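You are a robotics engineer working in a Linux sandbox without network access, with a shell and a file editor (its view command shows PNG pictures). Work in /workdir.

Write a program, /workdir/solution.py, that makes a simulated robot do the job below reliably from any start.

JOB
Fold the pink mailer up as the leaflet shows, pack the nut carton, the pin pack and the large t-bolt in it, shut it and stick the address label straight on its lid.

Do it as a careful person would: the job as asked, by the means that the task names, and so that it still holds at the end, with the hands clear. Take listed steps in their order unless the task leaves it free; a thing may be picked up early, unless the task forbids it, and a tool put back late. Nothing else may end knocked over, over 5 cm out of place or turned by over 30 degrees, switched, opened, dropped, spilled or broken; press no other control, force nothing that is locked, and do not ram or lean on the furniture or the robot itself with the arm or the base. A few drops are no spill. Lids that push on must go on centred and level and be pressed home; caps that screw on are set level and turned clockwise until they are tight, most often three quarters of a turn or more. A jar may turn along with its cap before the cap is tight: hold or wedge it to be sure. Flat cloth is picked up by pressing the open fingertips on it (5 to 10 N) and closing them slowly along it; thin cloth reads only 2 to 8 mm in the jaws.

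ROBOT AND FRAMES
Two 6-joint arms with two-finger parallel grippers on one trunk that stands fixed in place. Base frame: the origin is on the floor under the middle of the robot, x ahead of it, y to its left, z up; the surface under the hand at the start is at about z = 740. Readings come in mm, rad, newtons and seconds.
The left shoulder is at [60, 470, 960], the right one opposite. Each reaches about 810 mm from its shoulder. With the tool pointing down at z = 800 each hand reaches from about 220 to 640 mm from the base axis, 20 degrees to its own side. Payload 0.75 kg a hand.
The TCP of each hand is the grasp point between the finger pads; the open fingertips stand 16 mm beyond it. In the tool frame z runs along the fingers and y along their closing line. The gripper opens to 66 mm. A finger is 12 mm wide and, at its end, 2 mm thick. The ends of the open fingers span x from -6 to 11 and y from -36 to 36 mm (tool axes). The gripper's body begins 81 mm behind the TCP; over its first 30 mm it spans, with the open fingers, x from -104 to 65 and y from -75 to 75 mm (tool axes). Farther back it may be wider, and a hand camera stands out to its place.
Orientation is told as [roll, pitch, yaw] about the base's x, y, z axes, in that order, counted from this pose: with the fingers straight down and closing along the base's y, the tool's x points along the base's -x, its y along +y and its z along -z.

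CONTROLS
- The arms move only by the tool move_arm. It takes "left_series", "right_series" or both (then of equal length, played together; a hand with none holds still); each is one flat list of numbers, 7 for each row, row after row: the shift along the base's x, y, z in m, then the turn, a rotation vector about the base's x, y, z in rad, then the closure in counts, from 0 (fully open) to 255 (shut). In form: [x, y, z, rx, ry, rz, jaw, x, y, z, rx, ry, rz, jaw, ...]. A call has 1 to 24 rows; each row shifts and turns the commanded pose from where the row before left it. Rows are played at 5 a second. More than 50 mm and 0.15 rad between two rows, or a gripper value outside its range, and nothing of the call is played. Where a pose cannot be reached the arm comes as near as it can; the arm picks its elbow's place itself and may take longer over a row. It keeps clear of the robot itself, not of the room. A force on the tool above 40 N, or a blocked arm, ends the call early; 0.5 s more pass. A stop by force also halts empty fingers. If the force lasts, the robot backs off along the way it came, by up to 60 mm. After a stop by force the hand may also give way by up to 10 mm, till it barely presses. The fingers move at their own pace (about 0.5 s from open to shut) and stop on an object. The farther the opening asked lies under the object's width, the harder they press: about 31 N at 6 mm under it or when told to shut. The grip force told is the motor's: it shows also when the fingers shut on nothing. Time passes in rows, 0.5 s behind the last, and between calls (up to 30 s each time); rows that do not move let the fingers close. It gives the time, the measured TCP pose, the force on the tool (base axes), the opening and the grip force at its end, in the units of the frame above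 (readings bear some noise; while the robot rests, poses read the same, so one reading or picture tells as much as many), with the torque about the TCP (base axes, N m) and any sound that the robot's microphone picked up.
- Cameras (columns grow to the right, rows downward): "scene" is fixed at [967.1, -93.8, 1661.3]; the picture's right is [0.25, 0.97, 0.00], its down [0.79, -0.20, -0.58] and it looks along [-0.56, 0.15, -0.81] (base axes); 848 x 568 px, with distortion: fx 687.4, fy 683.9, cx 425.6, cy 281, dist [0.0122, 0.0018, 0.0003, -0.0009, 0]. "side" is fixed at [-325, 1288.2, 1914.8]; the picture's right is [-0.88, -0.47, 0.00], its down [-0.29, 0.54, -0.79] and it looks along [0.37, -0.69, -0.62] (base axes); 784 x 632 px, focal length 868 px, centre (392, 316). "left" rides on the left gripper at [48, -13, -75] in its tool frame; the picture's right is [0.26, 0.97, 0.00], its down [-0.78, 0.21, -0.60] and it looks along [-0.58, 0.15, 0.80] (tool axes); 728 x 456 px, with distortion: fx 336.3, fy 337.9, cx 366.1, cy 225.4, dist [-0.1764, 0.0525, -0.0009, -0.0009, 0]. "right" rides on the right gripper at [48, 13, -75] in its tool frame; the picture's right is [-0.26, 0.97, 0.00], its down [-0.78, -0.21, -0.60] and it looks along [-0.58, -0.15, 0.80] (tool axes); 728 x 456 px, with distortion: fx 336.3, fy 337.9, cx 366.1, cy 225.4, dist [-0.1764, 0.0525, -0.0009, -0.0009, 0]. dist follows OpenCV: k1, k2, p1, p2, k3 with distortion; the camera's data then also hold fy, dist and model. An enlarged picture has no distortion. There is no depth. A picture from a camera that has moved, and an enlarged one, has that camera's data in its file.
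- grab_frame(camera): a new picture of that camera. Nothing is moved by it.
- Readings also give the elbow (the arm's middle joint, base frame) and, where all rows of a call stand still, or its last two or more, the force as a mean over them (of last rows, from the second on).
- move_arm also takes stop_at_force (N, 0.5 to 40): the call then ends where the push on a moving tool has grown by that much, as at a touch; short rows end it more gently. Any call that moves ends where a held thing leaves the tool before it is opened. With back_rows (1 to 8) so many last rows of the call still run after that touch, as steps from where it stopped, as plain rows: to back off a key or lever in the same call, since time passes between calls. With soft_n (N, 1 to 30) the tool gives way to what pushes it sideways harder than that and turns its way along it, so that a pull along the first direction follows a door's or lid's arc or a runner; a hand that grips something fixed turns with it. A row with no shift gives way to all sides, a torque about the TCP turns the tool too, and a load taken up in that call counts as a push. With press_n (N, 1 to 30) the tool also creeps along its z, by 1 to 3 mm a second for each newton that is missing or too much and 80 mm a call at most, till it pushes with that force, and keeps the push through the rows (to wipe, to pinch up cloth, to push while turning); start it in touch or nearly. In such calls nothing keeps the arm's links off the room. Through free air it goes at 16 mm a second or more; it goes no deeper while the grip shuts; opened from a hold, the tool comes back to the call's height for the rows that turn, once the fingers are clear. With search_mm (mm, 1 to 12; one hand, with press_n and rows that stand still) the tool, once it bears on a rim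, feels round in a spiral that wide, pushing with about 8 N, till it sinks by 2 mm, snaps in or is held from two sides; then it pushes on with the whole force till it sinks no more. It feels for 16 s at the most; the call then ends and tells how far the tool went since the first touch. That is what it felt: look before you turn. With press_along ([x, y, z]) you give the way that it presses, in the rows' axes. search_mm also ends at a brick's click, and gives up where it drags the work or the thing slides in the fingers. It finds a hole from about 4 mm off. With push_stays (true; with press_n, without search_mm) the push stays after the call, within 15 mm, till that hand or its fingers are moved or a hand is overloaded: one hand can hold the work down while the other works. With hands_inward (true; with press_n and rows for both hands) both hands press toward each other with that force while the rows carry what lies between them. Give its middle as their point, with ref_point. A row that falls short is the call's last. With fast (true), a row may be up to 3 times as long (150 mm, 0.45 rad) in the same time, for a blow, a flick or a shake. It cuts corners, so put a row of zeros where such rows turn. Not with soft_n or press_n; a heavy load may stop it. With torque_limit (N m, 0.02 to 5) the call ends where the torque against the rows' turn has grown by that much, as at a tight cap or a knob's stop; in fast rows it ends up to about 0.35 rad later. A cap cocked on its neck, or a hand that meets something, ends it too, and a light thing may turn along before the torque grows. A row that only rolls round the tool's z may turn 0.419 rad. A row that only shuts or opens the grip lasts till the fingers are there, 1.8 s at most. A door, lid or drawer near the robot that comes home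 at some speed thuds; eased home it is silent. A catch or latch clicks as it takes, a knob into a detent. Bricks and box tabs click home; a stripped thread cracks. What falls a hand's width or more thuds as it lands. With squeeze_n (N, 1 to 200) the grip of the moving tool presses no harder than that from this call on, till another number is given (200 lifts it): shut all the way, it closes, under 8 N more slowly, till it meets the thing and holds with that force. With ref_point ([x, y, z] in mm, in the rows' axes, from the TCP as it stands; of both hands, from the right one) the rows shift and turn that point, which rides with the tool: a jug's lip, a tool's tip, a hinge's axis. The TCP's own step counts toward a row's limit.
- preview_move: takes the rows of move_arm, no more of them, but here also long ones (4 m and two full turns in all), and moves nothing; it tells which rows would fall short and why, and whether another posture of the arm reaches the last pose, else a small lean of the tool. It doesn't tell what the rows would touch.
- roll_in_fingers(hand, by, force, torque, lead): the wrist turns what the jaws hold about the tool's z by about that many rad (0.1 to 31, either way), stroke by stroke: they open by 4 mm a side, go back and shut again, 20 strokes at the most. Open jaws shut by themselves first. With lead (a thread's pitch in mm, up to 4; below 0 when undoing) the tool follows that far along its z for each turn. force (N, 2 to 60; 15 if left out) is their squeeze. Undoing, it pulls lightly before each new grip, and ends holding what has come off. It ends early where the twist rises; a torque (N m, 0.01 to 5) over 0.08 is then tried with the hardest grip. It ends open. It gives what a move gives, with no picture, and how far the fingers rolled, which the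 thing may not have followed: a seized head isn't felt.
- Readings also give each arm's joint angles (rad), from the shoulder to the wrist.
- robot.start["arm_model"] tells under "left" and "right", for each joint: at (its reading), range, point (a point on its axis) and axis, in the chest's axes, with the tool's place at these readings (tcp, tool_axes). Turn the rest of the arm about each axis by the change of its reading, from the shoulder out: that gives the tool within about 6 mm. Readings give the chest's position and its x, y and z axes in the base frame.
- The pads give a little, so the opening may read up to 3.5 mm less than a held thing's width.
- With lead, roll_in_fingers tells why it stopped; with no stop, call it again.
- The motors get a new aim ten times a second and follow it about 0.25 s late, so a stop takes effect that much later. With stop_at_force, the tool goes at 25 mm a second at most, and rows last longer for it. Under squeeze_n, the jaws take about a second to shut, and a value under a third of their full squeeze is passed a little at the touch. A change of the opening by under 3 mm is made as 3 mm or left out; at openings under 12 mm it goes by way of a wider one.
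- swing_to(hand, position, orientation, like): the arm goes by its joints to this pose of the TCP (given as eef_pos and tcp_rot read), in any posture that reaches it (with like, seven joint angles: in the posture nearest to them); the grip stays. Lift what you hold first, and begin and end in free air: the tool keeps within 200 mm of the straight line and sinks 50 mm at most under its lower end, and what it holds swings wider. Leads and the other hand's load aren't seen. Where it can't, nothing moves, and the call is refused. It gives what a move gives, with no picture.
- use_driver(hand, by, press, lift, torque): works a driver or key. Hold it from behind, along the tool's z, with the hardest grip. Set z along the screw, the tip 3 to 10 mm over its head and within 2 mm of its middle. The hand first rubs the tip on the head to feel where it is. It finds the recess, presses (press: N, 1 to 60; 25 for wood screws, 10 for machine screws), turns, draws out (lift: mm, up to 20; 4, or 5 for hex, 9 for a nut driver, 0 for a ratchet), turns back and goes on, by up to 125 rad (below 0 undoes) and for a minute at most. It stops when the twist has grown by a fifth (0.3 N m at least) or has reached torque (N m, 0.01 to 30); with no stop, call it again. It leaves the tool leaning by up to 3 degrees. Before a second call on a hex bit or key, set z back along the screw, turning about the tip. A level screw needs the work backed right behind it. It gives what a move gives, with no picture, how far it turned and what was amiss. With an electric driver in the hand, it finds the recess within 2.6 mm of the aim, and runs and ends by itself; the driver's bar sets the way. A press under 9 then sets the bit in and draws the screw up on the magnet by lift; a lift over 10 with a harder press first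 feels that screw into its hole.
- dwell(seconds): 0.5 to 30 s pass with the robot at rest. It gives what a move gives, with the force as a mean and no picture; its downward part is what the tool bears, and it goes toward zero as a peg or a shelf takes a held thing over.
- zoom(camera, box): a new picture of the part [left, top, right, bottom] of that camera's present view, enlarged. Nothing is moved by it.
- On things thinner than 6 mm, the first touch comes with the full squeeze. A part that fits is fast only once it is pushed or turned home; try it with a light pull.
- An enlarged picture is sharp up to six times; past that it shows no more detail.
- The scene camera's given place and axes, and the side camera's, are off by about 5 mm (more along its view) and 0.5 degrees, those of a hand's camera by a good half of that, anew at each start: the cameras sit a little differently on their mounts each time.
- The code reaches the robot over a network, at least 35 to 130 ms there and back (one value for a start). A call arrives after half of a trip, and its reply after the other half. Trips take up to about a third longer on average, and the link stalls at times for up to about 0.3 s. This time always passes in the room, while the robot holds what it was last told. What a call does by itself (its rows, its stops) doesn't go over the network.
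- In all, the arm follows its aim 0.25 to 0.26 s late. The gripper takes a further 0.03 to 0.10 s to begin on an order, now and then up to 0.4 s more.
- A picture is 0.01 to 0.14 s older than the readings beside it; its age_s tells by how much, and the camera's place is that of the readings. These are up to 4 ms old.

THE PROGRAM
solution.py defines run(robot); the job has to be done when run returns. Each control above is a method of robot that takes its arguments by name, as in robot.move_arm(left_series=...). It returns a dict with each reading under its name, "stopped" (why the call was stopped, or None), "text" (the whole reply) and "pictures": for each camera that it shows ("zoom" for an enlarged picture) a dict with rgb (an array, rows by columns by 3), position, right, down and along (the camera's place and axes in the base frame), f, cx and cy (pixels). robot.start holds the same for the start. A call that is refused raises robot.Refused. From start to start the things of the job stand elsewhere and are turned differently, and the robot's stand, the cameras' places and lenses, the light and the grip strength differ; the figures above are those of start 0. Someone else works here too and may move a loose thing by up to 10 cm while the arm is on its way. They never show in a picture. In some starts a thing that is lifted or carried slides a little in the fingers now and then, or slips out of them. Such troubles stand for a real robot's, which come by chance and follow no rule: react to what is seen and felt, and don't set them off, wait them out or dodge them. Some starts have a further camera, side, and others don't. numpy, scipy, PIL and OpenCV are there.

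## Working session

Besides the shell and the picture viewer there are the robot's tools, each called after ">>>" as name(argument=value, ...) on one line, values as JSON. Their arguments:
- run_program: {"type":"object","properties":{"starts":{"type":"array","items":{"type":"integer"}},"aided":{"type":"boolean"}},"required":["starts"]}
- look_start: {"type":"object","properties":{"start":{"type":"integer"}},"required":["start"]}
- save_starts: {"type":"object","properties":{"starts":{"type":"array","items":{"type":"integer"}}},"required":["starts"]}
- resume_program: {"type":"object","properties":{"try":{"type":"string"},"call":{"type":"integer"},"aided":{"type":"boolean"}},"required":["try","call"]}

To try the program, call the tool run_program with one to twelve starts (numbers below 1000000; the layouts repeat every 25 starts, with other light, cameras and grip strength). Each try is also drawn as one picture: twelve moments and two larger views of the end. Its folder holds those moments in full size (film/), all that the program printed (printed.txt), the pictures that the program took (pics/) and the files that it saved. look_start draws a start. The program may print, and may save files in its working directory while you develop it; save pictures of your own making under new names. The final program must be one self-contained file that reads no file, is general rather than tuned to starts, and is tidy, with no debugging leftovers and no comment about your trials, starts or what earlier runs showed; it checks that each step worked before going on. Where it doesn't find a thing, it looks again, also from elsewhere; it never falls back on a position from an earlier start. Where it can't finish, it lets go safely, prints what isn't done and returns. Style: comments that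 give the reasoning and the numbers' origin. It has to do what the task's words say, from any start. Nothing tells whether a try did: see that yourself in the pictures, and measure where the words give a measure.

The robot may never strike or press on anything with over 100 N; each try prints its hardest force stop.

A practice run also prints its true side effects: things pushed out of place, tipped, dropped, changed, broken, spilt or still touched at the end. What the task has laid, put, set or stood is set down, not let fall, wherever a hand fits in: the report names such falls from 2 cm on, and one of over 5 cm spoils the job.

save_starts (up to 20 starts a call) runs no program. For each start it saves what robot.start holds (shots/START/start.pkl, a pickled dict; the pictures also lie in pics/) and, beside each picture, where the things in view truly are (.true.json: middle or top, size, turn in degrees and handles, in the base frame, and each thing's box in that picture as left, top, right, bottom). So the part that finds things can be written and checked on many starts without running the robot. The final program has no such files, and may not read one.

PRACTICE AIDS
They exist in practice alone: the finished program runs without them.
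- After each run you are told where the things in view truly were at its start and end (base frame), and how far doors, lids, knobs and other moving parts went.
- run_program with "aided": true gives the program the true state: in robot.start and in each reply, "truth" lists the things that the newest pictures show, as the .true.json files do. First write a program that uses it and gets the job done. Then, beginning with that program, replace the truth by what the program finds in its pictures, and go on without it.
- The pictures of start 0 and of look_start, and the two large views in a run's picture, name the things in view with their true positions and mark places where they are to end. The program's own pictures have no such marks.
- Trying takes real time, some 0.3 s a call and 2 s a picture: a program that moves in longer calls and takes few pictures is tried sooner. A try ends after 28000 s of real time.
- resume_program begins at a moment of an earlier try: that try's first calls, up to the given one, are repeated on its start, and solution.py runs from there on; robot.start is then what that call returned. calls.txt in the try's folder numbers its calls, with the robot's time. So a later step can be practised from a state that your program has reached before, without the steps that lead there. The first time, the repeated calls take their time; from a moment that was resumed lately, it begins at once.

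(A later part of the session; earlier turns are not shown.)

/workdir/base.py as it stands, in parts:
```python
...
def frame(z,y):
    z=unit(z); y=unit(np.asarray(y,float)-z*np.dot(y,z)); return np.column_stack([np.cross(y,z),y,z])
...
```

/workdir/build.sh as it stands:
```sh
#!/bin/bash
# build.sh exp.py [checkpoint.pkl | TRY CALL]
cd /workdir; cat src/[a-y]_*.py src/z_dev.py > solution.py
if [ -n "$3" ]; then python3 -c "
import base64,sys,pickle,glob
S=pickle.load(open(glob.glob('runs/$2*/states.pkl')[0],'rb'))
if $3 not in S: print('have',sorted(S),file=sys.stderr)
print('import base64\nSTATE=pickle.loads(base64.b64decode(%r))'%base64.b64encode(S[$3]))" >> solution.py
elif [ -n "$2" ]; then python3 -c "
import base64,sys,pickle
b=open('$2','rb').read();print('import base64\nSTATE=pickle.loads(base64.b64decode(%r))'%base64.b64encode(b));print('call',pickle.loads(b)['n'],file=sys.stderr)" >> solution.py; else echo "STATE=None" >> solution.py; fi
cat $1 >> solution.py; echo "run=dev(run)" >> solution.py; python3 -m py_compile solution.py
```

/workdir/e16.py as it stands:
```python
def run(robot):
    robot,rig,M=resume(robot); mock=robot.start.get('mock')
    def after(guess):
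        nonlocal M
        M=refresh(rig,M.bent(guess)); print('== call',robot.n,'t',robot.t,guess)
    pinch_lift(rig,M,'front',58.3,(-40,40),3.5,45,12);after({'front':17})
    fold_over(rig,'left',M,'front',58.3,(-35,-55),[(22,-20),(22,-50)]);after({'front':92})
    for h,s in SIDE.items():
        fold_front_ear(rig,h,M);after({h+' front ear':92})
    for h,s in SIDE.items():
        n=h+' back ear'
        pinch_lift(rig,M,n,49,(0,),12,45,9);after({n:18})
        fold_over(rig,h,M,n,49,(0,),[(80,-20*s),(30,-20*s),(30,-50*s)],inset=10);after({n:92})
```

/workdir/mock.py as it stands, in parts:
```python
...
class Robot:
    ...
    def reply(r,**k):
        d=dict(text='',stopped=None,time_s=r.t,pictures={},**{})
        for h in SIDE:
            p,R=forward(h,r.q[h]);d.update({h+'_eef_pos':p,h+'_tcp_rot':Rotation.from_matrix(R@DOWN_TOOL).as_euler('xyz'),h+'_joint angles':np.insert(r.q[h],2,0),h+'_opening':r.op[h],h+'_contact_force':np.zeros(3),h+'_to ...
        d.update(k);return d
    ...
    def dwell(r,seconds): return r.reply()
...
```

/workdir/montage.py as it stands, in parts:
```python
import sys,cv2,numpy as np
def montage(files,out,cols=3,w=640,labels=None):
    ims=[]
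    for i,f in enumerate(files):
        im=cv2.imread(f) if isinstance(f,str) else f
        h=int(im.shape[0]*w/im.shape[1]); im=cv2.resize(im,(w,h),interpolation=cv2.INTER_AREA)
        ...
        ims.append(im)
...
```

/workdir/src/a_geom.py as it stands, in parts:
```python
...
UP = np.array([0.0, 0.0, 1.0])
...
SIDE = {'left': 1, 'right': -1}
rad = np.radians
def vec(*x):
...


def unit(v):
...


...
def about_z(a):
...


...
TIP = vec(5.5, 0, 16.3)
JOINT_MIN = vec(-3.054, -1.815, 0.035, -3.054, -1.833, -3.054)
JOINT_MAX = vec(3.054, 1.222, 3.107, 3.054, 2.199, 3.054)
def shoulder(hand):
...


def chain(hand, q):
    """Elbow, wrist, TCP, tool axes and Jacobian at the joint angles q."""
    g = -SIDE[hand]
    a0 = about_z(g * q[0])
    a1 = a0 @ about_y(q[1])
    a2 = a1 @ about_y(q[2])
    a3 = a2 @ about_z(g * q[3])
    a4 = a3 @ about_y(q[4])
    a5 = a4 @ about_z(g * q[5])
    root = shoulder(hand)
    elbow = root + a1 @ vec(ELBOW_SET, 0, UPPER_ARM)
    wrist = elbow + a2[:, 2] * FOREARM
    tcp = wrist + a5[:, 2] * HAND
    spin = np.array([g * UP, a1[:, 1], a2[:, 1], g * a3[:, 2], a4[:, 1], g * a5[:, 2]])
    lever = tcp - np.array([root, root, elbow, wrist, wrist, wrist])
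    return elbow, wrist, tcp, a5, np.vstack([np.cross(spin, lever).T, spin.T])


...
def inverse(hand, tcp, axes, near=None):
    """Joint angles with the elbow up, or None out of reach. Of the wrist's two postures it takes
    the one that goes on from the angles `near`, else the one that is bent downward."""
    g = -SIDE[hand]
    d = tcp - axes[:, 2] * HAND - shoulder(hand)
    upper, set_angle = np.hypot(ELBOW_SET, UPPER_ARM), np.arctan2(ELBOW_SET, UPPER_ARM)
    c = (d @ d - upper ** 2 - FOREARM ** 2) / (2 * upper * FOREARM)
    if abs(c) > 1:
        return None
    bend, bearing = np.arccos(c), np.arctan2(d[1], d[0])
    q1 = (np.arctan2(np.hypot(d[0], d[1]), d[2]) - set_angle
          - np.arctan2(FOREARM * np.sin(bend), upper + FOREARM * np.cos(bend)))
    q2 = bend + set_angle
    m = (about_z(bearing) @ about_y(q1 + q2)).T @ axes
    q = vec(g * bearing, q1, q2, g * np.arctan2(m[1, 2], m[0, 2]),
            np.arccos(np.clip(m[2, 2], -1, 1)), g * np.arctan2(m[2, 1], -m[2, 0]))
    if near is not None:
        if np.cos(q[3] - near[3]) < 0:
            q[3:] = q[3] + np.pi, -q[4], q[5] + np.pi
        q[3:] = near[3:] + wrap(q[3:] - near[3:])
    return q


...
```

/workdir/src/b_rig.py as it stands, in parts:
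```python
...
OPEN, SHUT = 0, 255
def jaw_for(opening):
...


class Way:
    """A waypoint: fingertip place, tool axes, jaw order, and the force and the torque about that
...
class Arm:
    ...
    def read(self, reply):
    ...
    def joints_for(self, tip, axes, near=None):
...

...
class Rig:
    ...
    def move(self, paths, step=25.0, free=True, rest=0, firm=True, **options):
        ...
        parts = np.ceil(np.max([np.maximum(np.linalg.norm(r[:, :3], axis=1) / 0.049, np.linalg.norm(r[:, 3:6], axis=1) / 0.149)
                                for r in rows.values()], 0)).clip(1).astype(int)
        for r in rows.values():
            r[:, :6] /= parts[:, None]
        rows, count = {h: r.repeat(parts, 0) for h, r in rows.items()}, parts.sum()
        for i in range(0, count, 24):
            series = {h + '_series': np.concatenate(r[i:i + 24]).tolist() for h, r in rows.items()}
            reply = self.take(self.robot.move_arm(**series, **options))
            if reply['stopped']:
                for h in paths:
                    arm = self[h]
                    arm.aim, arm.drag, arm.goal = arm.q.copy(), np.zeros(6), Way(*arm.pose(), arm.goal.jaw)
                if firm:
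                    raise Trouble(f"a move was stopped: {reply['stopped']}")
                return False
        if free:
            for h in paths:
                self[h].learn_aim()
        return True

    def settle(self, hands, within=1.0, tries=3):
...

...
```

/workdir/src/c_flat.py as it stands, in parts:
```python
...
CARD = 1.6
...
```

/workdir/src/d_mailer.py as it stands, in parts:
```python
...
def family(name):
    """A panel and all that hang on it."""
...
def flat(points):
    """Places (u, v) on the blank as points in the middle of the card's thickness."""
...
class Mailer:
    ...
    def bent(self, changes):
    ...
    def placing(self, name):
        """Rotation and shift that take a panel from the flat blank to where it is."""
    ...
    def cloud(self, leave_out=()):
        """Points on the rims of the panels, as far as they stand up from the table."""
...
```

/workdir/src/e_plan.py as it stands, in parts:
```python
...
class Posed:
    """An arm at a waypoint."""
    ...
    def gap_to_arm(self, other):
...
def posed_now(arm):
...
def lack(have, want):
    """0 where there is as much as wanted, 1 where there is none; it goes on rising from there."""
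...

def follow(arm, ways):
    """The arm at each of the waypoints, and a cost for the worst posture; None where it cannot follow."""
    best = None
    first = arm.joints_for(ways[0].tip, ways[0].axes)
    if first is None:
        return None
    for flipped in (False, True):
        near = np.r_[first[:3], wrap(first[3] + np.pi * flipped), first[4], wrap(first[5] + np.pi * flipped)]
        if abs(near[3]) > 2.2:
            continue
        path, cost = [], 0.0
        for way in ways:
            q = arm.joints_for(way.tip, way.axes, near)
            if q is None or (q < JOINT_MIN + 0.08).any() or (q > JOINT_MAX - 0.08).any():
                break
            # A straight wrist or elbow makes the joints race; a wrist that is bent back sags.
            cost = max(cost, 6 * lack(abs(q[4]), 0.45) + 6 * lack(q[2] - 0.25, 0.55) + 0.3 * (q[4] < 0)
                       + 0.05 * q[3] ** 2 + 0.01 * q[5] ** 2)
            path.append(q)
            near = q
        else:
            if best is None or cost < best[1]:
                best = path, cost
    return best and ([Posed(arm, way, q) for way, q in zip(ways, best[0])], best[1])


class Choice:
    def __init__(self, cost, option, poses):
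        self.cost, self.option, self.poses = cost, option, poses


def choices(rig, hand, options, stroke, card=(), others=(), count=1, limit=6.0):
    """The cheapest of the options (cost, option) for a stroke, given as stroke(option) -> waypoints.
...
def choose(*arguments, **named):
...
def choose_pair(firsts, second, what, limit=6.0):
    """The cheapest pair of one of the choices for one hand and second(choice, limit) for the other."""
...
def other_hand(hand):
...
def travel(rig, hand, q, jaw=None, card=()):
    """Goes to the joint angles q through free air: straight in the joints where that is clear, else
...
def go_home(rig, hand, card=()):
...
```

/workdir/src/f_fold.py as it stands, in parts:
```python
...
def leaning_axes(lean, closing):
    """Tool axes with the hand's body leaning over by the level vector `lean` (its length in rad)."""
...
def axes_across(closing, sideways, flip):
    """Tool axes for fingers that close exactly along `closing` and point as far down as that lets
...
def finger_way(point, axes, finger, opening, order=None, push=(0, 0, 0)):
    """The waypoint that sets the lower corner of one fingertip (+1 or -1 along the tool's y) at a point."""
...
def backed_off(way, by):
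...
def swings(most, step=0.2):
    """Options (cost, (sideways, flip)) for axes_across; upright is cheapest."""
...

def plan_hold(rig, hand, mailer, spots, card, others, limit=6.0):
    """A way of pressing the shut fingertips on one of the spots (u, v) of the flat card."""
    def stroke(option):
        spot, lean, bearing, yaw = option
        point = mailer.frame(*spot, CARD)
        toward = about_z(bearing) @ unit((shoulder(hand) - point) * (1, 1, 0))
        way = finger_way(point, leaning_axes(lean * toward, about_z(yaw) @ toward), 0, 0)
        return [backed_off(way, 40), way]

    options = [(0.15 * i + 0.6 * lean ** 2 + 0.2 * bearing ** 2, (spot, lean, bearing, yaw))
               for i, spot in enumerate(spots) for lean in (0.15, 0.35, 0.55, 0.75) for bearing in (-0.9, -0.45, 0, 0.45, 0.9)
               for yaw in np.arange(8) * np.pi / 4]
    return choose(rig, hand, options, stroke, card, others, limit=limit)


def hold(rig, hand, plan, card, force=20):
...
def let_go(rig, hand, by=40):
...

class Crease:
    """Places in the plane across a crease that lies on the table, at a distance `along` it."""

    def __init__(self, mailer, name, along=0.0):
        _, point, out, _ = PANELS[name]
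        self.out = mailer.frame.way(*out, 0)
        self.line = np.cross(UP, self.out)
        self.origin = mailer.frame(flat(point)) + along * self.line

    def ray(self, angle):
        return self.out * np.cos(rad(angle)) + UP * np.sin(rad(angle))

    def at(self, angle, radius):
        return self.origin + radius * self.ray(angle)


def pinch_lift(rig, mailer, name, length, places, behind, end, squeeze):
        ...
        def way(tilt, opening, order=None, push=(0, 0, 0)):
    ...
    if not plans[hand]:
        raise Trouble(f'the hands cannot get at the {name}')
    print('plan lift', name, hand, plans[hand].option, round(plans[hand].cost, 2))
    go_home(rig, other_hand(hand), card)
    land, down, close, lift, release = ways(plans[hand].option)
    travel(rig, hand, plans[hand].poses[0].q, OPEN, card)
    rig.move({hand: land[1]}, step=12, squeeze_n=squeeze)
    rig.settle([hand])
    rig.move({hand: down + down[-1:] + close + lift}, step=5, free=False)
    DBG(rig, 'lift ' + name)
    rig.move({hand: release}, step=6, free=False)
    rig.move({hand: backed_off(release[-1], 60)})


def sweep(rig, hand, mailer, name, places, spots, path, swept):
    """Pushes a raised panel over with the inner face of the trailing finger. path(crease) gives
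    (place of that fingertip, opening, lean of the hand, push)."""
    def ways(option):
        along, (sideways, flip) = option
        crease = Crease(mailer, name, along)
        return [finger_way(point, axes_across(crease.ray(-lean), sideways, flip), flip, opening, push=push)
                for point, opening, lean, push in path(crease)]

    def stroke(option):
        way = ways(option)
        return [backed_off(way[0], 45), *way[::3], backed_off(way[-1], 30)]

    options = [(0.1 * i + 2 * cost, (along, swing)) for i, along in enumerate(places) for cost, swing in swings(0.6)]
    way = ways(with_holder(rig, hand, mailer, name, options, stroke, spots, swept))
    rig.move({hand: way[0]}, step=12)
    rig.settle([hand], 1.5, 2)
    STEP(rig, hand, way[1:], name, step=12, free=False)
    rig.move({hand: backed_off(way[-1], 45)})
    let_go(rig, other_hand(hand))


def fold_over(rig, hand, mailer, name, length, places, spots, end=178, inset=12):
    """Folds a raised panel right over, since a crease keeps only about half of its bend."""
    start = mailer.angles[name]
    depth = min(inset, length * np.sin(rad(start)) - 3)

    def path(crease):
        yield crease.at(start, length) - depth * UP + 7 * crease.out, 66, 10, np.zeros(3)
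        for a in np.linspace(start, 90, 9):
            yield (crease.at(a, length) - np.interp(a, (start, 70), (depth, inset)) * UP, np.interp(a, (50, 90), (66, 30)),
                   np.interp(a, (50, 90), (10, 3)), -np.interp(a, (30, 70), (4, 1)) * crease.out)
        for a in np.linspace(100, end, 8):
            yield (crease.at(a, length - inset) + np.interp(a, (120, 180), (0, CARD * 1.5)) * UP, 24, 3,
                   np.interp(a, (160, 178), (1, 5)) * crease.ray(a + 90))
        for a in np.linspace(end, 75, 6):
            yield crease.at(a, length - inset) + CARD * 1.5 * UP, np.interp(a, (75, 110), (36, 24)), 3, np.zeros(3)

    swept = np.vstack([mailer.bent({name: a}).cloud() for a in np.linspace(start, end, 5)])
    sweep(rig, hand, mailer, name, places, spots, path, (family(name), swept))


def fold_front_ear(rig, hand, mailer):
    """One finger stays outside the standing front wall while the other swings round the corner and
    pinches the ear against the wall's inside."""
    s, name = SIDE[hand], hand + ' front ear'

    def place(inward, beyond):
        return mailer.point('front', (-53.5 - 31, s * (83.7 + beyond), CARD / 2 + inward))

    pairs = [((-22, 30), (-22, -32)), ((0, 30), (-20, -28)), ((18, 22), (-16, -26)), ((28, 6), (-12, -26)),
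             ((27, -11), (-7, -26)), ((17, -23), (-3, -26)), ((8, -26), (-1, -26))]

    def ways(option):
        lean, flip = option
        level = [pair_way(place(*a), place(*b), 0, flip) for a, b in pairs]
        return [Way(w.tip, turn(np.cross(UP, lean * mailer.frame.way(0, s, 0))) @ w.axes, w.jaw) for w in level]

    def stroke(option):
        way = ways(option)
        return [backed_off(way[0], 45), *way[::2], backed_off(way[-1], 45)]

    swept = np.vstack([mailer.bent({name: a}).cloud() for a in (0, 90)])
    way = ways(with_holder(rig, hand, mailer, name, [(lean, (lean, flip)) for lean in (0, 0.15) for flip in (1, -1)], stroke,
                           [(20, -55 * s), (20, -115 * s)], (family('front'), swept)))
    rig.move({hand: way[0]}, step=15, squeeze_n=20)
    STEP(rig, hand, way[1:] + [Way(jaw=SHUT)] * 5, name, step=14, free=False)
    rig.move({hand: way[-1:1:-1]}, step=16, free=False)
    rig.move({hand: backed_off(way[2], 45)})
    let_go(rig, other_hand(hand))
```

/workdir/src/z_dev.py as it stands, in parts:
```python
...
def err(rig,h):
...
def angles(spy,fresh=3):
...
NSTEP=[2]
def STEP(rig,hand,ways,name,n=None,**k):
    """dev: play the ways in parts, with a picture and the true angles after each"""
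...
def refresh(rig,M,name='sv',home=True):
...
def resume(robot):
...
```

```bash
cd /workdir
python3 - <<'E'
s=open('src/f_fold.py').read()
s=s.replace('''    rig.move({hand: down + down[-1:] + close + lift}, step=5, free=False)
''','''    rig.move({hand: down}, step=3, free=False, rest=1)
    rig.move({hand: close}, free=False)
    print('   closed', err(rig, hand), rig.reply[hand + '_gripper_force'])
    rig.move({hand: lift}, step=4, free=False, rest=5)
''')
s=s.replace("def sweep(rig, hand, mailer, name, places, spots, path, swept):","def sweep(rig, hand, mailer, name, places, spots, path, swept, turn_at, seconds):")
s=s.replace('''    STEP(rig, hand, way[1:], name, step=12, free=False)
    rig.move({hand: backed_off(way[-1], 45)})''','''    STEP(rig, hand, way[1:turn_at], name, step=12, free=False)
    if seconds:
        rig.robot.dwell(seconds=seconds)
    rig.move({hand: way[turn_at:]}, step=16, free=False)
    rig.move({hand: backed_off(way[-1], 45)})''')
s=s.replace("spots, end=178, inset=12):","spots, end, seconds, inset=12):")
s=s.replace("sweep(rig, hand, mailer, name, places, spots, path, (family(name), swept))","sweep(rig, hand, mailer, name, places, spots, path, (family(name), swept), 18, seconds)")
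s=s.replace("np.interp(a, (160, 178), (1, 5)) * crease.ray(a + 90))","np.interp(a, (160, 178), (length / 25, 4)) * crease.ray(a + 90))")
s=s.replace("pairs = [((-22, 30), (-22, -32)),","behind = 40 * np.sin(rad(min(mailer.angles[name], 0))) - 23\n    pairs = [((behind, 30), (-22, -32)),")
open('src/f_fold.py','w').write(s)
s=open('e16.py').read()
s=s.replace("[(22,-20),(22,-50)])","[(22,-20),(22,-50)],143,8)").replace("],inset=10)","],178,0,inset=10)").replace("after({'front':92})","after({'front':85})")
s='NSTEP[0]=1\n'+s
open('e16.py','w').write(s)
E
./build.sh e16.py cp0_cal.pkl && python3 mock.py | tail -2
```

```text
last call 137
cpu 27.9call 26
```

>>> resume_program(try="008_start0", call=26, aided=true)

```text
start 0: the program ran to its end; ended at 313 s after 127 calls; force stops 0; side effects: none; picture: runs/025_start0/film.png
truly, at the start (base frame, mm): pink mailer middle [361.0, 2.0, 741.0], turned -93.0 degrees; nut carton middle [427.0, 401.0, 760.0], turned 60.0 degrees; pink mailer inside top [365.0, 2.0, 742.0], turned -93.0 degrees; pin pack middle [395.0, 338.0, 761.0], turned 60.0 degrees; large t-bolt middle [462.0, 461.0, 760.0], turned 60.0 degrees; address label middle [299.0, -318.0, 815.0], turned -76.0 degrees; pink mailer front wall middle [279.0, 7.0, 741.0], turned to 0.0 degrees (shut 90.0, open 0.0); pink mailer right outer wall middle [355.0, -112.0, 741.0], turned to -0.0 degrees (shut 90.0, open 0.0); pink mailer back wall middle [444.0, -2.0, 741.0], turned to -0.0 degrees (shut 90.0, open 0.0); pink mailer right front ear middle [275.0, -100.0, 741.0], turned to -0.0 degrees (shut 90.0, open 0.0); pink mailer right wall top middle [353.0, -144.0, 741.0], turned to 0.0 degrees (shut 90.0, open 0.0); pink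 mailer right back ear middle [436.0, -108.0, 741.0], turned to 0.0 degrees (shut 90.0, open 0.0); pink mailer right inner wall middle [352.0, -174.0, 741.0], turned to 0.0 degrees (shut 90.0, open 0.0); pink mailer left outer wall middle [367.0, 117.0, 741.0], turned to -0.0 degrees (shut 90.0, open 0.0); pink mailer left front ear middle [286.0, 113.0, 741.0], turned to -0.0 degrees (shut 90.0, open 0.0); pink mailer left back ear middle [447.0, 105.0, 741.0], turned to 0.0 degrees (shut 90.0, open 0.0)
truly, at the end (base frame, mm): pink mailer middle [381.0, 12.0, 741.0], turned -100.0 degrees; nut carton middle [427.0, 401.0, 760.0], turned 60.0 degrees; pink mailer inside top [385.0, 11.0, 742.0], turned -100.0 degrees; pin pack middle [395.0, 338.0, 761.0], turned 60.0 degrees; large t-bolt middle [462.0, 461.0, 760.0], turned 60.0 degrees; address label middle [299.0, -318.0, 815.0], turned -76.0 degrees; label feeder middle [341.0, -308.0, 777.0], turned -76.0 degrees; sample board middle [427.0, 401.0, 749.0], turned 60.0 degrees; pink mailer left front ear middle [345.0, 127.0, 768.0], turned to -1.0 degrees (shut 90.0, open 0.0); pink mailer left inner wall middle [413.0, 186.0, 742.0], turned to 1.0 degrees (shut 90.0, open 0.0); pink mailer right inner wall middle [350.0, -162.0, 742.0], turned to 1.1 degrees (shut 90.0, open 0.0); pink mailer left wall top middle [407.0, 156.0, 741.0], turned to 1.1 degrees (shut 90.0, open 0.0); pink mailer right wall top middle [355.0, -132.0, 741.0], turned to 1.0 degrees (shut 90.0, open 0.0); pink mailer left outer wall middle [402.0, 125.0, 741.0], turned to 0.0 degrees (shut 90.0, open 0.0); pink mailer right front ear middle [308.0, -83.0, 768.0], turned to 1.1 degrees (shut 90.0, open 0.0); pink mailer right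 outer wall middle [361.0, -101.0, 741.0], turned to 0.0 degrees (shut 90.0, open 0.0)
truly, parts that move: pink mailer front wall turns from 90 (shut) to 0 (open) degrees: 0 at the start, 0 to 143.3 on the way, 84.4 at the end; pink mailer right outer wall turns from 90 (shut) to 0 (open) degrees: -0 at the start, -0.2 to -0 on the way, 0 at the end; pink mailer back wall turns from 90 (shut) to 0 (open) degrees: -0 at the start, -0 to -0 on the way, -0 at the end; pink mailer right front ear turns from 90 (shut) to 0 (open) degrees: -0 at the start, -10.9 to 2.7 on the way, 1.1 at the end; pink mailer right wall top turns from 90 (shut) to 0 (open) degrees: 0 at the start, 0 to 1.1 on the way, 1 at the end; pink mailer right back ear turns from 90 (shut) to 0 (open) degrees: 0 at the start, 0 to 172 on the way, 90.7 at the end; pink mailer right inner wall turns from 90 (shut) to 0 (open) degrees: 0 at the start, 0 to 1.2 on the way, 1.1 at the end; pink mailer left outer wall turns from 90 (shut) to 0 (open) degrees: -0 at the start, -0 to -0 on the way, 0 at the end
   survey [358.2   2. ] -3.87 hits 304 | box [360.0, 2.0, 741.0] yaw -4 tilt 0 | 
== call 61 t 110.2 {'front': 85}
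plan left front ear ([0, 1], 0.01) ([20.0, -115.0, 0.35, 0.45, 3.93], 0.29)
   69 left front ear box [364.0, 3.0, 741.0] yaw -5 tilt 0 | F=96 | l dP [-2.   1.7 -2.8] dR 2.3 F [ 3.  -5.4 -3.5] op 0.0 r dP [ 2.4  1.4 -0.9] dR 0.4 F [-2.3 -1.4 20.6] op 0.0
   survey [363.9   2.1] -6.62 hits 276 | box [366.0, 2.0, 741.0] yaw -7 tilt 0 | 
== call 76 t 137.9 {'left front ear': 92}
plan right front ear ([0, -1], 0.02) ([20.0, 115.0, 0.35, -0.45, 0.0], 0.28)
   83 right front ear box [369.0, 0.0, 741.0] yaw -5 tilt 0 | F=98 | l dP [-0.2 -0.6 -0.1] dR 0.2 F [-5.9  5.9 26. ] op 0.0 r dP [ 0.2 -1.7 -2.7] dR 2.0 F [ 4.   8.2 -2.9] op 0.0
   survey [368.1   0.9] -4.70 hits 275 | box [370.0, 1.0, 741.0] yaw -5 tilt 0 | 
== call 90 t 165.6 {'right front ear': 92}
plan lift left back ear left (0, (np.float64(0.4), 1)) 0.21
   closed l dP [-0.8  1.5 -1.3] dR 0.5 F [-5.2  6.1 22.5] op 60.4 6.6
   100 lift left back ear box [369.0, 3.0, 741.0] yaw -5 tilt 0 | F=84 LBear=45 | l dP [-0.3  2.2  0.2] dR 0.8 F [-5.4  9.2 21.2] op 54.5
   survey [368.7   0.7] -4.77 hits 252 | box [371.0, 0.0, 741.0] yaw -5 tilt 0 | 
== call 104 t 192.8 {'left back ear': 18}
plan left back ear ([0.0, 0.0, -1.0], 0.07) ([30.0, -50.0, 0.75, 0.45, 3.93], 1.1)
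   114 left back ear box [371.0, 1.0, 741.0] yaw -5 tilt 0 | F=84 LBear=172 | l dP [2.  1.1 2. ] dR 0.7 F [-9.6 10.2 10.6] op 24.9 r dP [-0.7 -0.5 -1.2] dR 0.5 F [-3.2 -3.6 23.5] op 0.0
   survey [369.5   1. ] -4.92 hits 247 | box [372.0, 1.0, 741.0] yaw -5 tilt 0 | 
== call 121 t 234.5 {'left back ear': 92}
plan lift right back ear right (0, (np.float64(-0.6), -1)) 0.44
   closed r dP [ 0.  -0.9 -1.1] dR 0.4 F [-2.2 -4.  20.7] op 58.1 9.0
   129 lift right back ear box [371.0, 1.0, 741.0] yaw -5 tilt 0 | F=84 LBear=90 RBear=39 | r dP [-0.3 -7.6 -2.4] dR 1.3 F [ -6.3 -10.3  21.8] op 47.3
   survey [378.9  12.2] -10.39 hits 228 | box [381.0, 12.0, 741.0] yaw -10 tilt 0 | 
== call 133 t 258.9 {'right back ear': 18}
plan right back ear ([0.0, 0.0, -1.0], 0.01) ([30.0, 50.0, 0.75, -0.45, 3.14], 1.11)
   144 right back ear box [381.0, 11.0, 741.0] yaw -10 tilt 0 | F=84 LBear=90 RBear=172 | l dP [-1.3 -0.4  0.2] dR 0.4 F [-4.9  5.9 24.2] op 0.0 r dP [-2.3 -3.   0.7] dR 1.1 F [-6.7 -6.3 13.8] op 26.2
   survey [379.2  12.1] -10.30 hits 221 | box [381.0, 12.0, 741.0] yaw -10 tilt 0 | 
== call 153 t 312.7 {'right back ear': 92}
last call 153
```

```bash
cd /workdir; head -12 runs/025_start0/printed.txt | cut -c1-170; python3 montage.py v/a.png 3 500 runs/025_start0/s_0{61,69,83}*.jpg runs/025_start0/s_1{14,29,53}*.jpg;  sed -n '62,72p' runs/025_start0/calls.txt
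```

```text
plan lift front left (-40, (np.float64(1.1102230246251565e-16), -1)) 0.02
   closed l dP [-0.2 -0.6  0.5] dR 0.5 F [-3.8  6.  28.9] op 60.4 12.2
   39 lift front box [360.0, 3.0, 741.0] yaw -3 tilt 0 | F=6 | l dP [ 1.5 -1.  -2.6] dR 0.9 F [-4.1  5.6 22.5] op 47.9
   survey [358.    3.1] -3.15 hits 322 | box [360.0, 3.0, 741.0] yaw -3 tilt 0 | 
== call 43 t 59.4 {'front': 17}
plan front ([-55.0, -0.2, 1.0], 0.27) ([22.0, -50.0, 0.35, 0.9, 0.79], 0.46)
   53 front box [361.0, 3.0, 741.0] yaw -4 tilt 0 | F=141 LFear=-4 RFear=-4 | l dP [-2.2 -2.2 -1.3] dR 0.7 F [-7.8  8.   6.5] op 25.1 r dP [ 0.1 -0.7  0.9] dR 0.2 F [ 0.1
   survey [358.2   2. ] -3.87 hits 304 | box [360.0, 2.0, 741.0] yaw -4 tilt 0 | 
== call 61 t 110.2 {'front': 85}
plan left front ear ([0, 1], 0.01) ([20.0, -115.0, 0.35, 0.45, 3.93], 0.29)
   69 left front ear box [364.0, 3.0, 741.0] yaw -5 tilt 0 | F=96 | l dP [-2.   1.7 -2.8] dR 2.3 F [ 3.  -5.4 -3.5] op 0.0 r dP [ 2.4  1.4 -0.9] dR 0.4 F [-2.3 -1.4 20.6]
   survey [363.9   2.1] -6.62 hits 276 | box [366.0, 2.0, 741.0] yaw -7 tilt 0 | 
62 113.5 s move_arm
63 114.7 s move_arm
64 115.7 s move_arm
65 117.0 s move_arm
66 119.8 s move_arm
67 121.0 s move_arm
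68 126.2 s move_arm
69 126.2 s zoom
70 129.0 s move_arm
71 130.0 s move_arm
72 131.2 s move_arm
```

View /workdir/v/a.png

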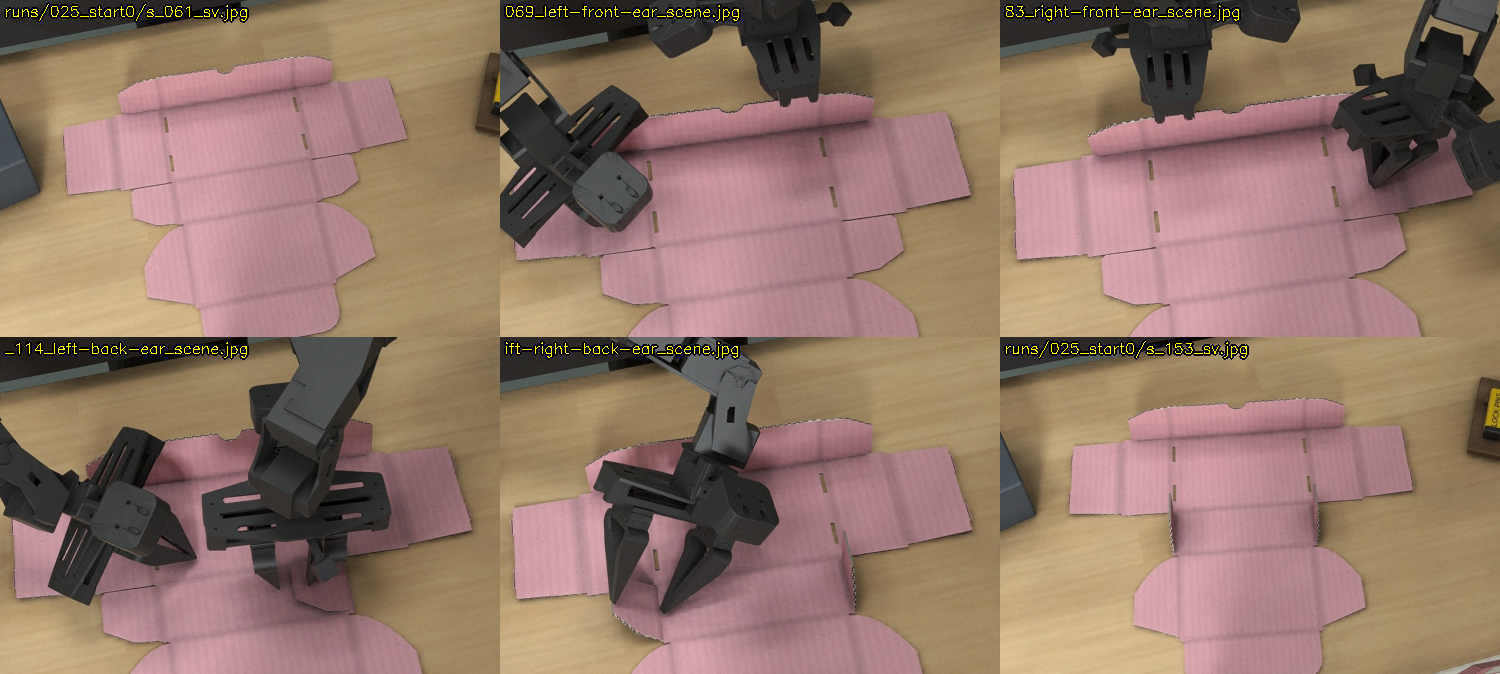

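```bash
cd /workdir; python3 - <<'E'
s=open('src/f_fold.py').read()
a=s.index("def plan_hold"); b=s.index("class Crease")
s=s[:a]+'''class Press:
    """Holds the mailer by pressing shut fingertips on one of the spots (u, v) of the flat card."""
    force = 20

    def __init__(self, mailer, spots):
        self.mailer, self.spots, self.touched = mailer, spots, ()

    def options(self):
        return [(0.15 * i + 0.6 * lean ** 2 + 0.2 * bearing ** 2, (spot, lean, bearing, yaw))
                for i, spot in enumerate(self.spots) for lean in (0.15, 0.35, 0.55, 0.75)
                for bearing in (-0.9, -0.45, 0, 0.45, 0.9) for yaw in np.arange(8) * np.pi / 4]

    def stroke(self, hand, option):
        spot, lean, bearing, yaw = option
        point = self.mailer.frame(*spot, CARD)
        toward = about_z(bearing) @ unit((shoulder(hand) - point) * (1, 1, 0))
        way = finger_way(point, leaning_axes(lean * toward, about_z(yaw) @ toward), 0, 0)
        return [backed_off(way, 40), way]

    def take(self, rig, hand, way):
        rig.move({hand: backed_off(way, 6)}, step=15)
        rig.settle([hand], 2.5, 1)
        rig.move({hand: [way, Way(push=-self.force * UP)]}, step=4, free=False, rest=1)

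    def release(self, rig, hand):
        way = rig[hand].goal
        rig.move({hand: [Way(), backed_off(way, 8)]}, step=4, free=False)
        rig.move({hand: backed_off(way, 40)})


class Pinch:
    """Holds the mailer by pinching a standing panel at one of the spots (u, v) and pressing it down."""
    force = 12

    def __init__(self, mailer, name, spots, opening=30):
        self.mailer, self.name, self.spots, self.opening = mailer, name, spots, opening
        self.touched = family(name)

    def options(self):
        return [(0.15 * i + 0.6 * cost, (spot, swing)) for i, spot in enumerate(self.spots) for cost, swing in swings(0.8)]

    def stroke(self, hand, option):
        spot, swing = option
        normal = self.mailer.placing(self.name)[0][:, 2]
        way = Way(self.mailer.point(self.name, flat(spot)), axes_across(normal, *swing), jaw_for(self.opening))
        return [Way(way.tip - 55 * way.axes[:, 2], way.axes, way.jaw), way]

    def take(self, rig, hand, way):
        rig.move({hand: way}, step=12, squeeze_n=30)
        rig.settle([hand], 1.5, 2)
        rig.move({hand: [Way(jaw=SHUT)] * 6 + [Way(push=-self.force * UP)]}, free=False, rest=1)

    def release(self, rig, hand):
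        way = rig[hand].goal
        rig.move({hand: [Way(), Way(), Way(jaw=jaw_for(self.opening))]}, free=False, rest=2)
        rig.move({hand: Way(way.tip - 55 * way.axes[:, 2])}, step=15)


def with_holder(rig, hand, mailer, name, options, stroke, hold, angles):
    """Plans a stroke that takes a panel through the given angles, sets the other hand on the mailer,
    brings this one to the stroke's start and gives the option that was chosen."""
    card, holder = mailer.cloud(), other_hand(hand)
    swept = np.vstack([mailer.bent({name: a}).cloud(hold.touched) for a in angles])

    def partner(work, limit):
        return choose(rig, holder, hold.options(), lambda o: hold.stroke(holder, o), swept, work.poses, limit=limit)

    work, grip = choose_pair(choices(rig, hand, options, stroke, mailer.cloud(family(name) + list(hold.touched)), count=8),
                             partner, name)
    if min(p.gap_to_arm(posed_now(rig[hand])) for p in grip.poses) < 30:
        go_home(rig, hand, card)
    travel(rig, holder, grip.poses[0].q, grip.poses[0].way.jaw, card)
    hold.take(rig, holder, grip.poses[1].way)
    travel(rig, hand, work.poses[0].q, work.poses[0].way.jaw, card)
    return work.option


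'''+s[b:]
s=s.replace("def sweep(rig, hand, mailer, name, places, spots, path, swept, turn_at, seconds):","def sweep(rig, hand, mailer, name, places, hold, path, angles, turn_at, seconds):")
s=s.replace("options, stroke, spots, swept))\n    rig.move({hand: way[0]}, step=12)","options, stroke, hold, angles))\n    rig.move({hand: way[0]}, step=12)")
s=s.replace("    let_go(rig, other_hand(hand))","    hold.release(rig, other_hand(hand))")
s=s.replace('''    swept = np.vstack([mailer.bent({name: a}).cloud() for a in np.linspace(start, end, 5)])
    sweep(rig, hand, mailer, name, places, spots, path, (family(name), swept), 18, seconds)''','''    sweep(rig, hand, mailer, name, places, Press(mailer, spots), path, np.linspace(start, end, 5), 18, seconds)''')
s=s.replace('''    swept = np.vstack([mailer.bent({name: a}).cloud() for a in (0, 90)])
''','''    hold = Pinch(mailer.bent({'front': 80}), 'front', [(-88, -50 * s), (-88, -68 * s)])
''').replace("[(20, -55 * s), (20, -115 * s)], (family('front'), swept)))","hold, (0, 90)))")
s=s.replace("    s, name = SIDE[hand], hand + ' front ear'\n","    s, name = SIDE[hand], hand + ' front ear'\n    mailer = mailer.bent({'front': 82})\n")
s=s.replace("self.touched = mailer, spots, ()","self.touched = mailer, spots, []").replace(" + list(hold.touched)"," + hold.touched")
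open('src/f_fold.py','w').write(s)
E
cat > e18.py <<'E'
NSTEP[0]=4
def run(robot):
    robot,rig,M=resume(robot)
    def after(guess):
        nonlocal M
        M=refresh(rig,M.bent(guess)); print('== call',robot.n,'t',robot.t,guess)
    for h,s in SIDE.items():
        fold_front_ear(rig,h,M);after({h+' front ear':92}); NSTEP[0]=1
E
./build.sh e18.py 025 153 && python3 mock.py | grep -v '^ '
```

```text
plan left front ear ([0.15, 1.0], 0.16) ([-88.0, -68.0, -0.8, -1.0], 1.43)
== call 171 t 35.50000000000001 {'left front ear': 92}
plan right front ear ([0.15, -1.0], 0.17) ([-88.0, 68.0, 0.6, -1.0], 0.52)
== call 185 t 71.5 {'right front ear': 92}
last call 185
cpu 0.5
```

>>> resume_program(try="025_start0", call=153, aided=true)

```text
start 0: the program ran to its end; ended at 381 s after 39 calls; force stops 0; side effects: none; picture: runs/026_start0/film.png
truly, at the start (base frame, mm): pink mailer middle [361.0, 2.0, 741.0], turned -93.0 degrees; nut carton middle [427.0, 401.0, 760.0], turned 60.0 degrees; pink mailer inside top [365.0, 2.0, 742.0], turned -93.0 degrees; pin pack middle [395.0, 338.0, 761.0], turned 60.0 degrees; large t-bolt middle [462.0, 461.0, 760.0], turned 60.0 degrees; address label middle [299.0, -318.0, 815.0], turned -76.0 degrees; pink mailer front wall middle [279.0, 7.0, 741.0], turned to 0.0 degrees (shut 90.0, open 0.0); pink mailer right outer wall middle [355.0, -112.0, 741.0], turned to -0.0 degrees (shut 90.0, open 0.0); pink mailer back wall middle [444.0, -2.0, 741.0], turned to -0.0 degrees (shut 90.0, open 0.0); pink mailer right front ear middle [275.0, -100.0, 741.0], turned to -0.0 degrees (shut 90.0, open 0.0); pink mailer right wall top middle [353.0, -144.0, 741.0], turned to 0.0 degrees (shut 90.0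, open 0.0); pink mailer right back ear middle [436.0, -108.0, 741.0], turned to 0.0 degrees (shut 90.0, open 0.0); pink mailer right inner wall middle [352.0, -174.0, 741.0], turned to 0.0 degrees (shut 90.0, open 0.0); pink mailer left outer wall middle [367.0, 117.0, 741.0], turned to -0.0 degrees (shut 90.0, open 0.0); pink mailer left front ear middle [286.0, 113.0, 741.0], turned to -0.0 degrees (shut 90.0, open 0.0); pink mailer left back ear middle [447.0, 105.0, 741.0], turned to 0.0 degrees (shut 90.0, open 0.0)
truly, at the end (base frame, mm): pink mailer middle [419.0, -29.0, 741.0], turned -104.0 degrees; nut carton middle [427.0, 401.0, 760.0], turned 60.0 degrees; pink mailer inside top [422.0, -30.0, 742.0], turned -104.0 degrees; pin pack middle [395.0, 338.0, 761.0], turned 60.0 degrees; large t-bolt middle [462.0, 461.0, 760.0], turned 60.0 degrees; address label middle [299.0, -318.0, 815.0], turned -76.0 degrees; label feeder middle [341.0, -308.0, 777.0], turned -76.0 degrees; pink mailer right inner wall middle [375.0, -201.0, 742.0], turned to 1.1 degrees (shut 90.0, open 0.0); sample board middle [427.0, 401.0, 749.0], turned 60.0 degrees; pink mailer right wall top middle [382.0, -171.0, 741.0], turned to 1.0 degrees (shut 90.0, open 0.0); pink mailer right front ear middle [338.0, -119.0, 768.0], turned to 1.1 degrees (shut 90.0, open 0.0); pink mailer right outer wall middle [390.0, -141.0, 741.0], turned to 0.0 degrees (shut 90.0, open 0.0); pink mailer left front ear middle [391.0, 88.0, 768.0], turned to 1.5 degrees (shut 90.0, open 0.0); pink mailer right back ear middle [476.0, -130.0, 764.0], turned to 90.6 degrees (shut 90.0, open 0.0); pink mailer left inner wall middle [462.0, 142.0, 742.0], turned to 1.0 degrees (shut 90.0, open 0.0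); pink mailer left wall top middle [455.0, 112.0, 741.0], turned to 1.1 degrees (shut 90.0, open 0.0)
truly, parts that move: pink mailer front wall turns from 90 (shut) to 0 (open) degrees: 0 at the start, 0 to 143.3 on the way, 84.6 at the end; pink mailer right outer wall turns from 90 (shut) to 0 (open) degrees: -0 at the start, -0.2 to -0 on the way, 0 at the end; pink mailer back wall turns from 90 (shut) to 0 (open) degrees: -0 at the start, -0 to -0 on the way, -0 at the end; pink mailer right front ear turns from 90 (shut) to 0 (open) degrees: -0 at the start, -10.9 to 2.7 on the way, 1.1 at the end; pink mailer right wall top turns from 90 (shut) to 0 (open) degrees: 0 at the start, 0 to 1.1 on the way, 1 at the end; pink mailer right back ear turns from 90 (shut) to 0 (open) degrees: 0 at the start, 0 to 172 on the way, 90.6 at the end; pink mailer right inner wall turns from 90 (shut) to 0 (open) degrees: 0 at the start, 0 to 1.2 on the way, 1.1 at the end; pink mailer left outer wall turns from 90 (shut) to 0 (open) degrees: -0 at the start, -0 to -0 on the way, 0 at the end
plan left front ear ([0.15, 1.0], 0.16) ([-88.0, -68.0, -0.8, -1.0], 1.43)
   ! call 155 right hand out of reach, approached as far as the arm can: row 13 (row 13: the arm can't take that pose from this posture; short by 18.0 mm and 0.07 r
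   ! call 156 right hand out of reach, approached as far as the arm can: row 1 (row 1: the arm can't take that pose from this posture; short by 33.0 mm and 0.122 ra
   ! call 157 right hand out of reach, approached as far as the arm can: row 1 (row 1: the arm can't take that pose from this posture; short by 40.0 mm and 0.122 ra
   ! call 158 right hand out of reach, approached as far as the arm can: row 1 (row 1: the arm can't take that pose from this posture; short by 38.0 mm and 0.122 ra
   ! call 159 right hand out of reach, approached as far as the arm can: row 1 (row 1: the arm can't take that pose from this posture; short by 38.0 mm and 0.122 ra
   163 left front ear box [412.0, -25.0, 741.0] yaw -15 tilt 0 | F=84 LFear=1 RBear=90 | l dP [ 1.7 -0.2 -1.1] dR 1.3 F [-4.9  5.2  1.3] op 51.3 r dP [ 47.2 -81.9  55.3] dR 17.7 F [-0.2 -0.9  2.6] op 0.0
   165 left front ear box [413.0, -26.0, 741.0] yaw -14 tilt 0 | F=84 RBear=90 | l dP [ 1.3  0.5 -1.1] dR 2.0 F [ 5.4 -6.9 -4.2] op 8.5 r dP [ 46.6 -82.1  54.8] dR 17.7 F [-0.6 -0.5  0.7] op 0.0
   167 left front ear box [413.0, -26.0, 741.0] yaw -14 tilt 0 | F=84 RBear=90 | l dP [ 0.7  2.  -1.8] dR 2.2 F [ 4.  -4.3 -3.6] op 0.0 r dP [ 46.6 -82.1  54.8] dR 17.7 F [-0.3 -0.7  1.8] op 0.0
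   169 left front ear box [413.0, -26.0, 741.0] yaw -14 tilt 0 | F=84 RBear=90 | l dP [ 0.3  1.8 -1.8] dR 2.2 F [ 4.  -4.3 -3.7] op 0.0 r dP [ 46.6 -82.1  54.8] dR 17.7 F [-0.2 -0.5  1.7] op 0.0
   survey [377.   31.3] -13.24 hits 19 | box [416.0, -25.0, 741.0] yaw -16 tilt 0 | RBear=90
== call 176 t 346.1 {'left front ear': 92}
plan right front ear ([0.15, -1.0], 0.17) ([-88.0, 68.0, 0.6, -1.0], 0.47)
   185 right front ear box [417.0, -25.0, 741.0] yaw -16 tilt 0 | F=84 | l dP [ -7.1   5.5 -13. ] dR 2.2 F [-0.8  0.3  1.5] op 0.0 r dP [-1.2 -2.6 -1.8] dR 2.5 F [ 4.5  8.4 -3.2] op 0.0
   survey [377.7  27.4] -12.26 hits 21 | box [419.0, -29.0, 741.0] yaw -14 tilt 0 | RBear=90
== call 192 t 381.2 {'right front ear': 92}
last call 192
```

```bash
cd /workdir; python3 - <<'E'
import pickle,glob,numpy as np
exec(open('src/a_geom.py').read()+open('src/b_rig.py').read())
S=pickle.load(open('runs/026_start0/states.pkl','rb'))
for n in sorted(S)[:8]:
    a=pickle.loads(S[n])['arms']['right'];print(n,a['q'].round(2),a['aim'].round(2))
E
grep -n "short" runs/026_start0/printed.txt | head -2; ls runs/026_start0; grep -n -i "short" -r runs/026_start0/calls.txt | head -3
```

```text
154 [ 0.55 -0.05  1.8  -0.02  1.39  0.03] [ 0.55 -0.07  1.83 -0.03  1.38  0.03]
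155 [ 0.84  0.24  2.18 -0.02  0.06 -0.34] [ 0.89  0.29  2.23 -0.31 -0.11 -0.1 ]
156 [ 0.85  0.24  2.18  0.12  0.05 -0.48] [ 0.9   0.36  2.15 -0.17 -0.12 -0.23]
157 [ 0.85  0.25  2.18  0.22  0.04 -0.58] [ 0.91  0.37  2.15 -0.11 -0.12 -0.28]
158 [ 0.86  0.25  2.18  0.24  0.04 -0.6 ] [ 0.91  0.37  2.15 -0.1  -0.12 -0.29]
159 [ 0.87  0.26  2.19  0.36  0.04 -0.73] [ 0.98  0.56  2.13 -0.61 -0.35  0.17]
160 [ 0.87  0.26  2.19  0.45  0.04 -0.82] [ 0.98  0.56  2.13 -0.61 -0.35  0.17]
161 [ 0.87  0.26  2.19  0.45  0.04 -0.82] [ 0.98  0.56  2.13 -0.61 -0.35  0.17]
2:   ! call 155 right hand out of reach, approached as far as the arm can: row 13 (row 13: the arm can't take that pose from this posture; short by 18.0 mm and 0.07 r
3:   ! call 156 right hand out of reach, approached as far as the arm can: row 1 (row 1: the arm can't take that pose from this posture; short by 33.0 mm and 0.122 ra
calls.txt
film
film.png
pics
printed.txt
s_163_left-front-ear_scene.jpg
s_165_left-front-ear_scene.jpg
s_167_left-front-ear_scene.jpg
s_169_left-front-ear_scene.jpg
s_176_sv.jpg
s_185_right-front-ear_scene.jpg
s_192_sv.jpg
solution.py
states.pkl
```

```bash
cd /workdir
python3 - <<'E'
s=open('src/e_plan.py').read()
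a=s.index("def follow"); b=s.index("class Choice")
s=s[:a]+'''def follow(arm, ways):
    """The arm at each of the waypoints, and a cost for the worst posture; None where it cannot follow."""
    path, cost = [], 0.0
    for way in ways:
        q = arm.joints_for(way.tip, way.axes, path[-1] if path else None)
        if q is None or (q < JOINT_MIN + 0.08).any() or (q > JOINT_MAX - 0.08).any():
            return None
        # A straight wrist or elbow makes the joints race.
        cost = max(cost, 6 * lack(q[4], 0.55) + 6 * lack(q[2] - 0.25, 0.55) + 0.05 * q[3] ** 2 + 0.01 * q[5] ** 2)
        path.append(q)
    return [Posed(arm, way, q) for way, q in zip(ways, path)], cost


'''+s[b:]
open('src/e_plan.py','w').write(s)
s=open('src/a_geom.py').read()
s=s.replace("JOINT_MIN = vec(-3.054, -1.815, 0.035, -3.054, -1.833, -3.054)","# The robot does not lead its wrist through the straight position, so the wrist stays bent one way.\nJOINT_MIN = vec(-3.054, -1.815, 0.035, -3.054, 0.14, -3.054)")
a=s.index('    """Joint angles with the elbow up'); b=s.index("    g = -SIDE[hand]\n    d = tcp")
s=s[:a]+'''    """Joint angles with the elbow up, or None out of reach. The rolls go on from the angles `near`."""\n'''+s[b:]
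s=s.replace('''        if np.cos(q[3] - near[3]) < 0:
            q[3:] = q[3] + np.pi, -q[4], q[5] + np.pi
''','')
open('src/a_geom.py','w').write(s)
s=open('src/b_rig.py').read()
s=s.replace("""            if reply['stopped']:
""","""            failure = reply['stopped'] or ('out of reach' in reply['text'] and 'a row fell short')
            if failure:
""").replace("{reply['stopped']}\")","{failure}\")")
open('src/b_rig.py','w').write(s)
E
./build.sh e18.py 025 61 && python3 mock.py | grep -v '^ '
```

```text
plan left front ear ([0.15, 1.0], 0.16) ([-88.0, -68.0, -0.8, -1.0], 1.52)
== call 81 t 40.900000000000006 {'left front ear': 92}
plan right front ear ([0, -1], 0.01) ([-88.0, 68.0, 0.8, -1.0], 0.76)
== call 95 t 78.10000000000001 {'right front ear': 92}
last call 95
cpu 0.6
```

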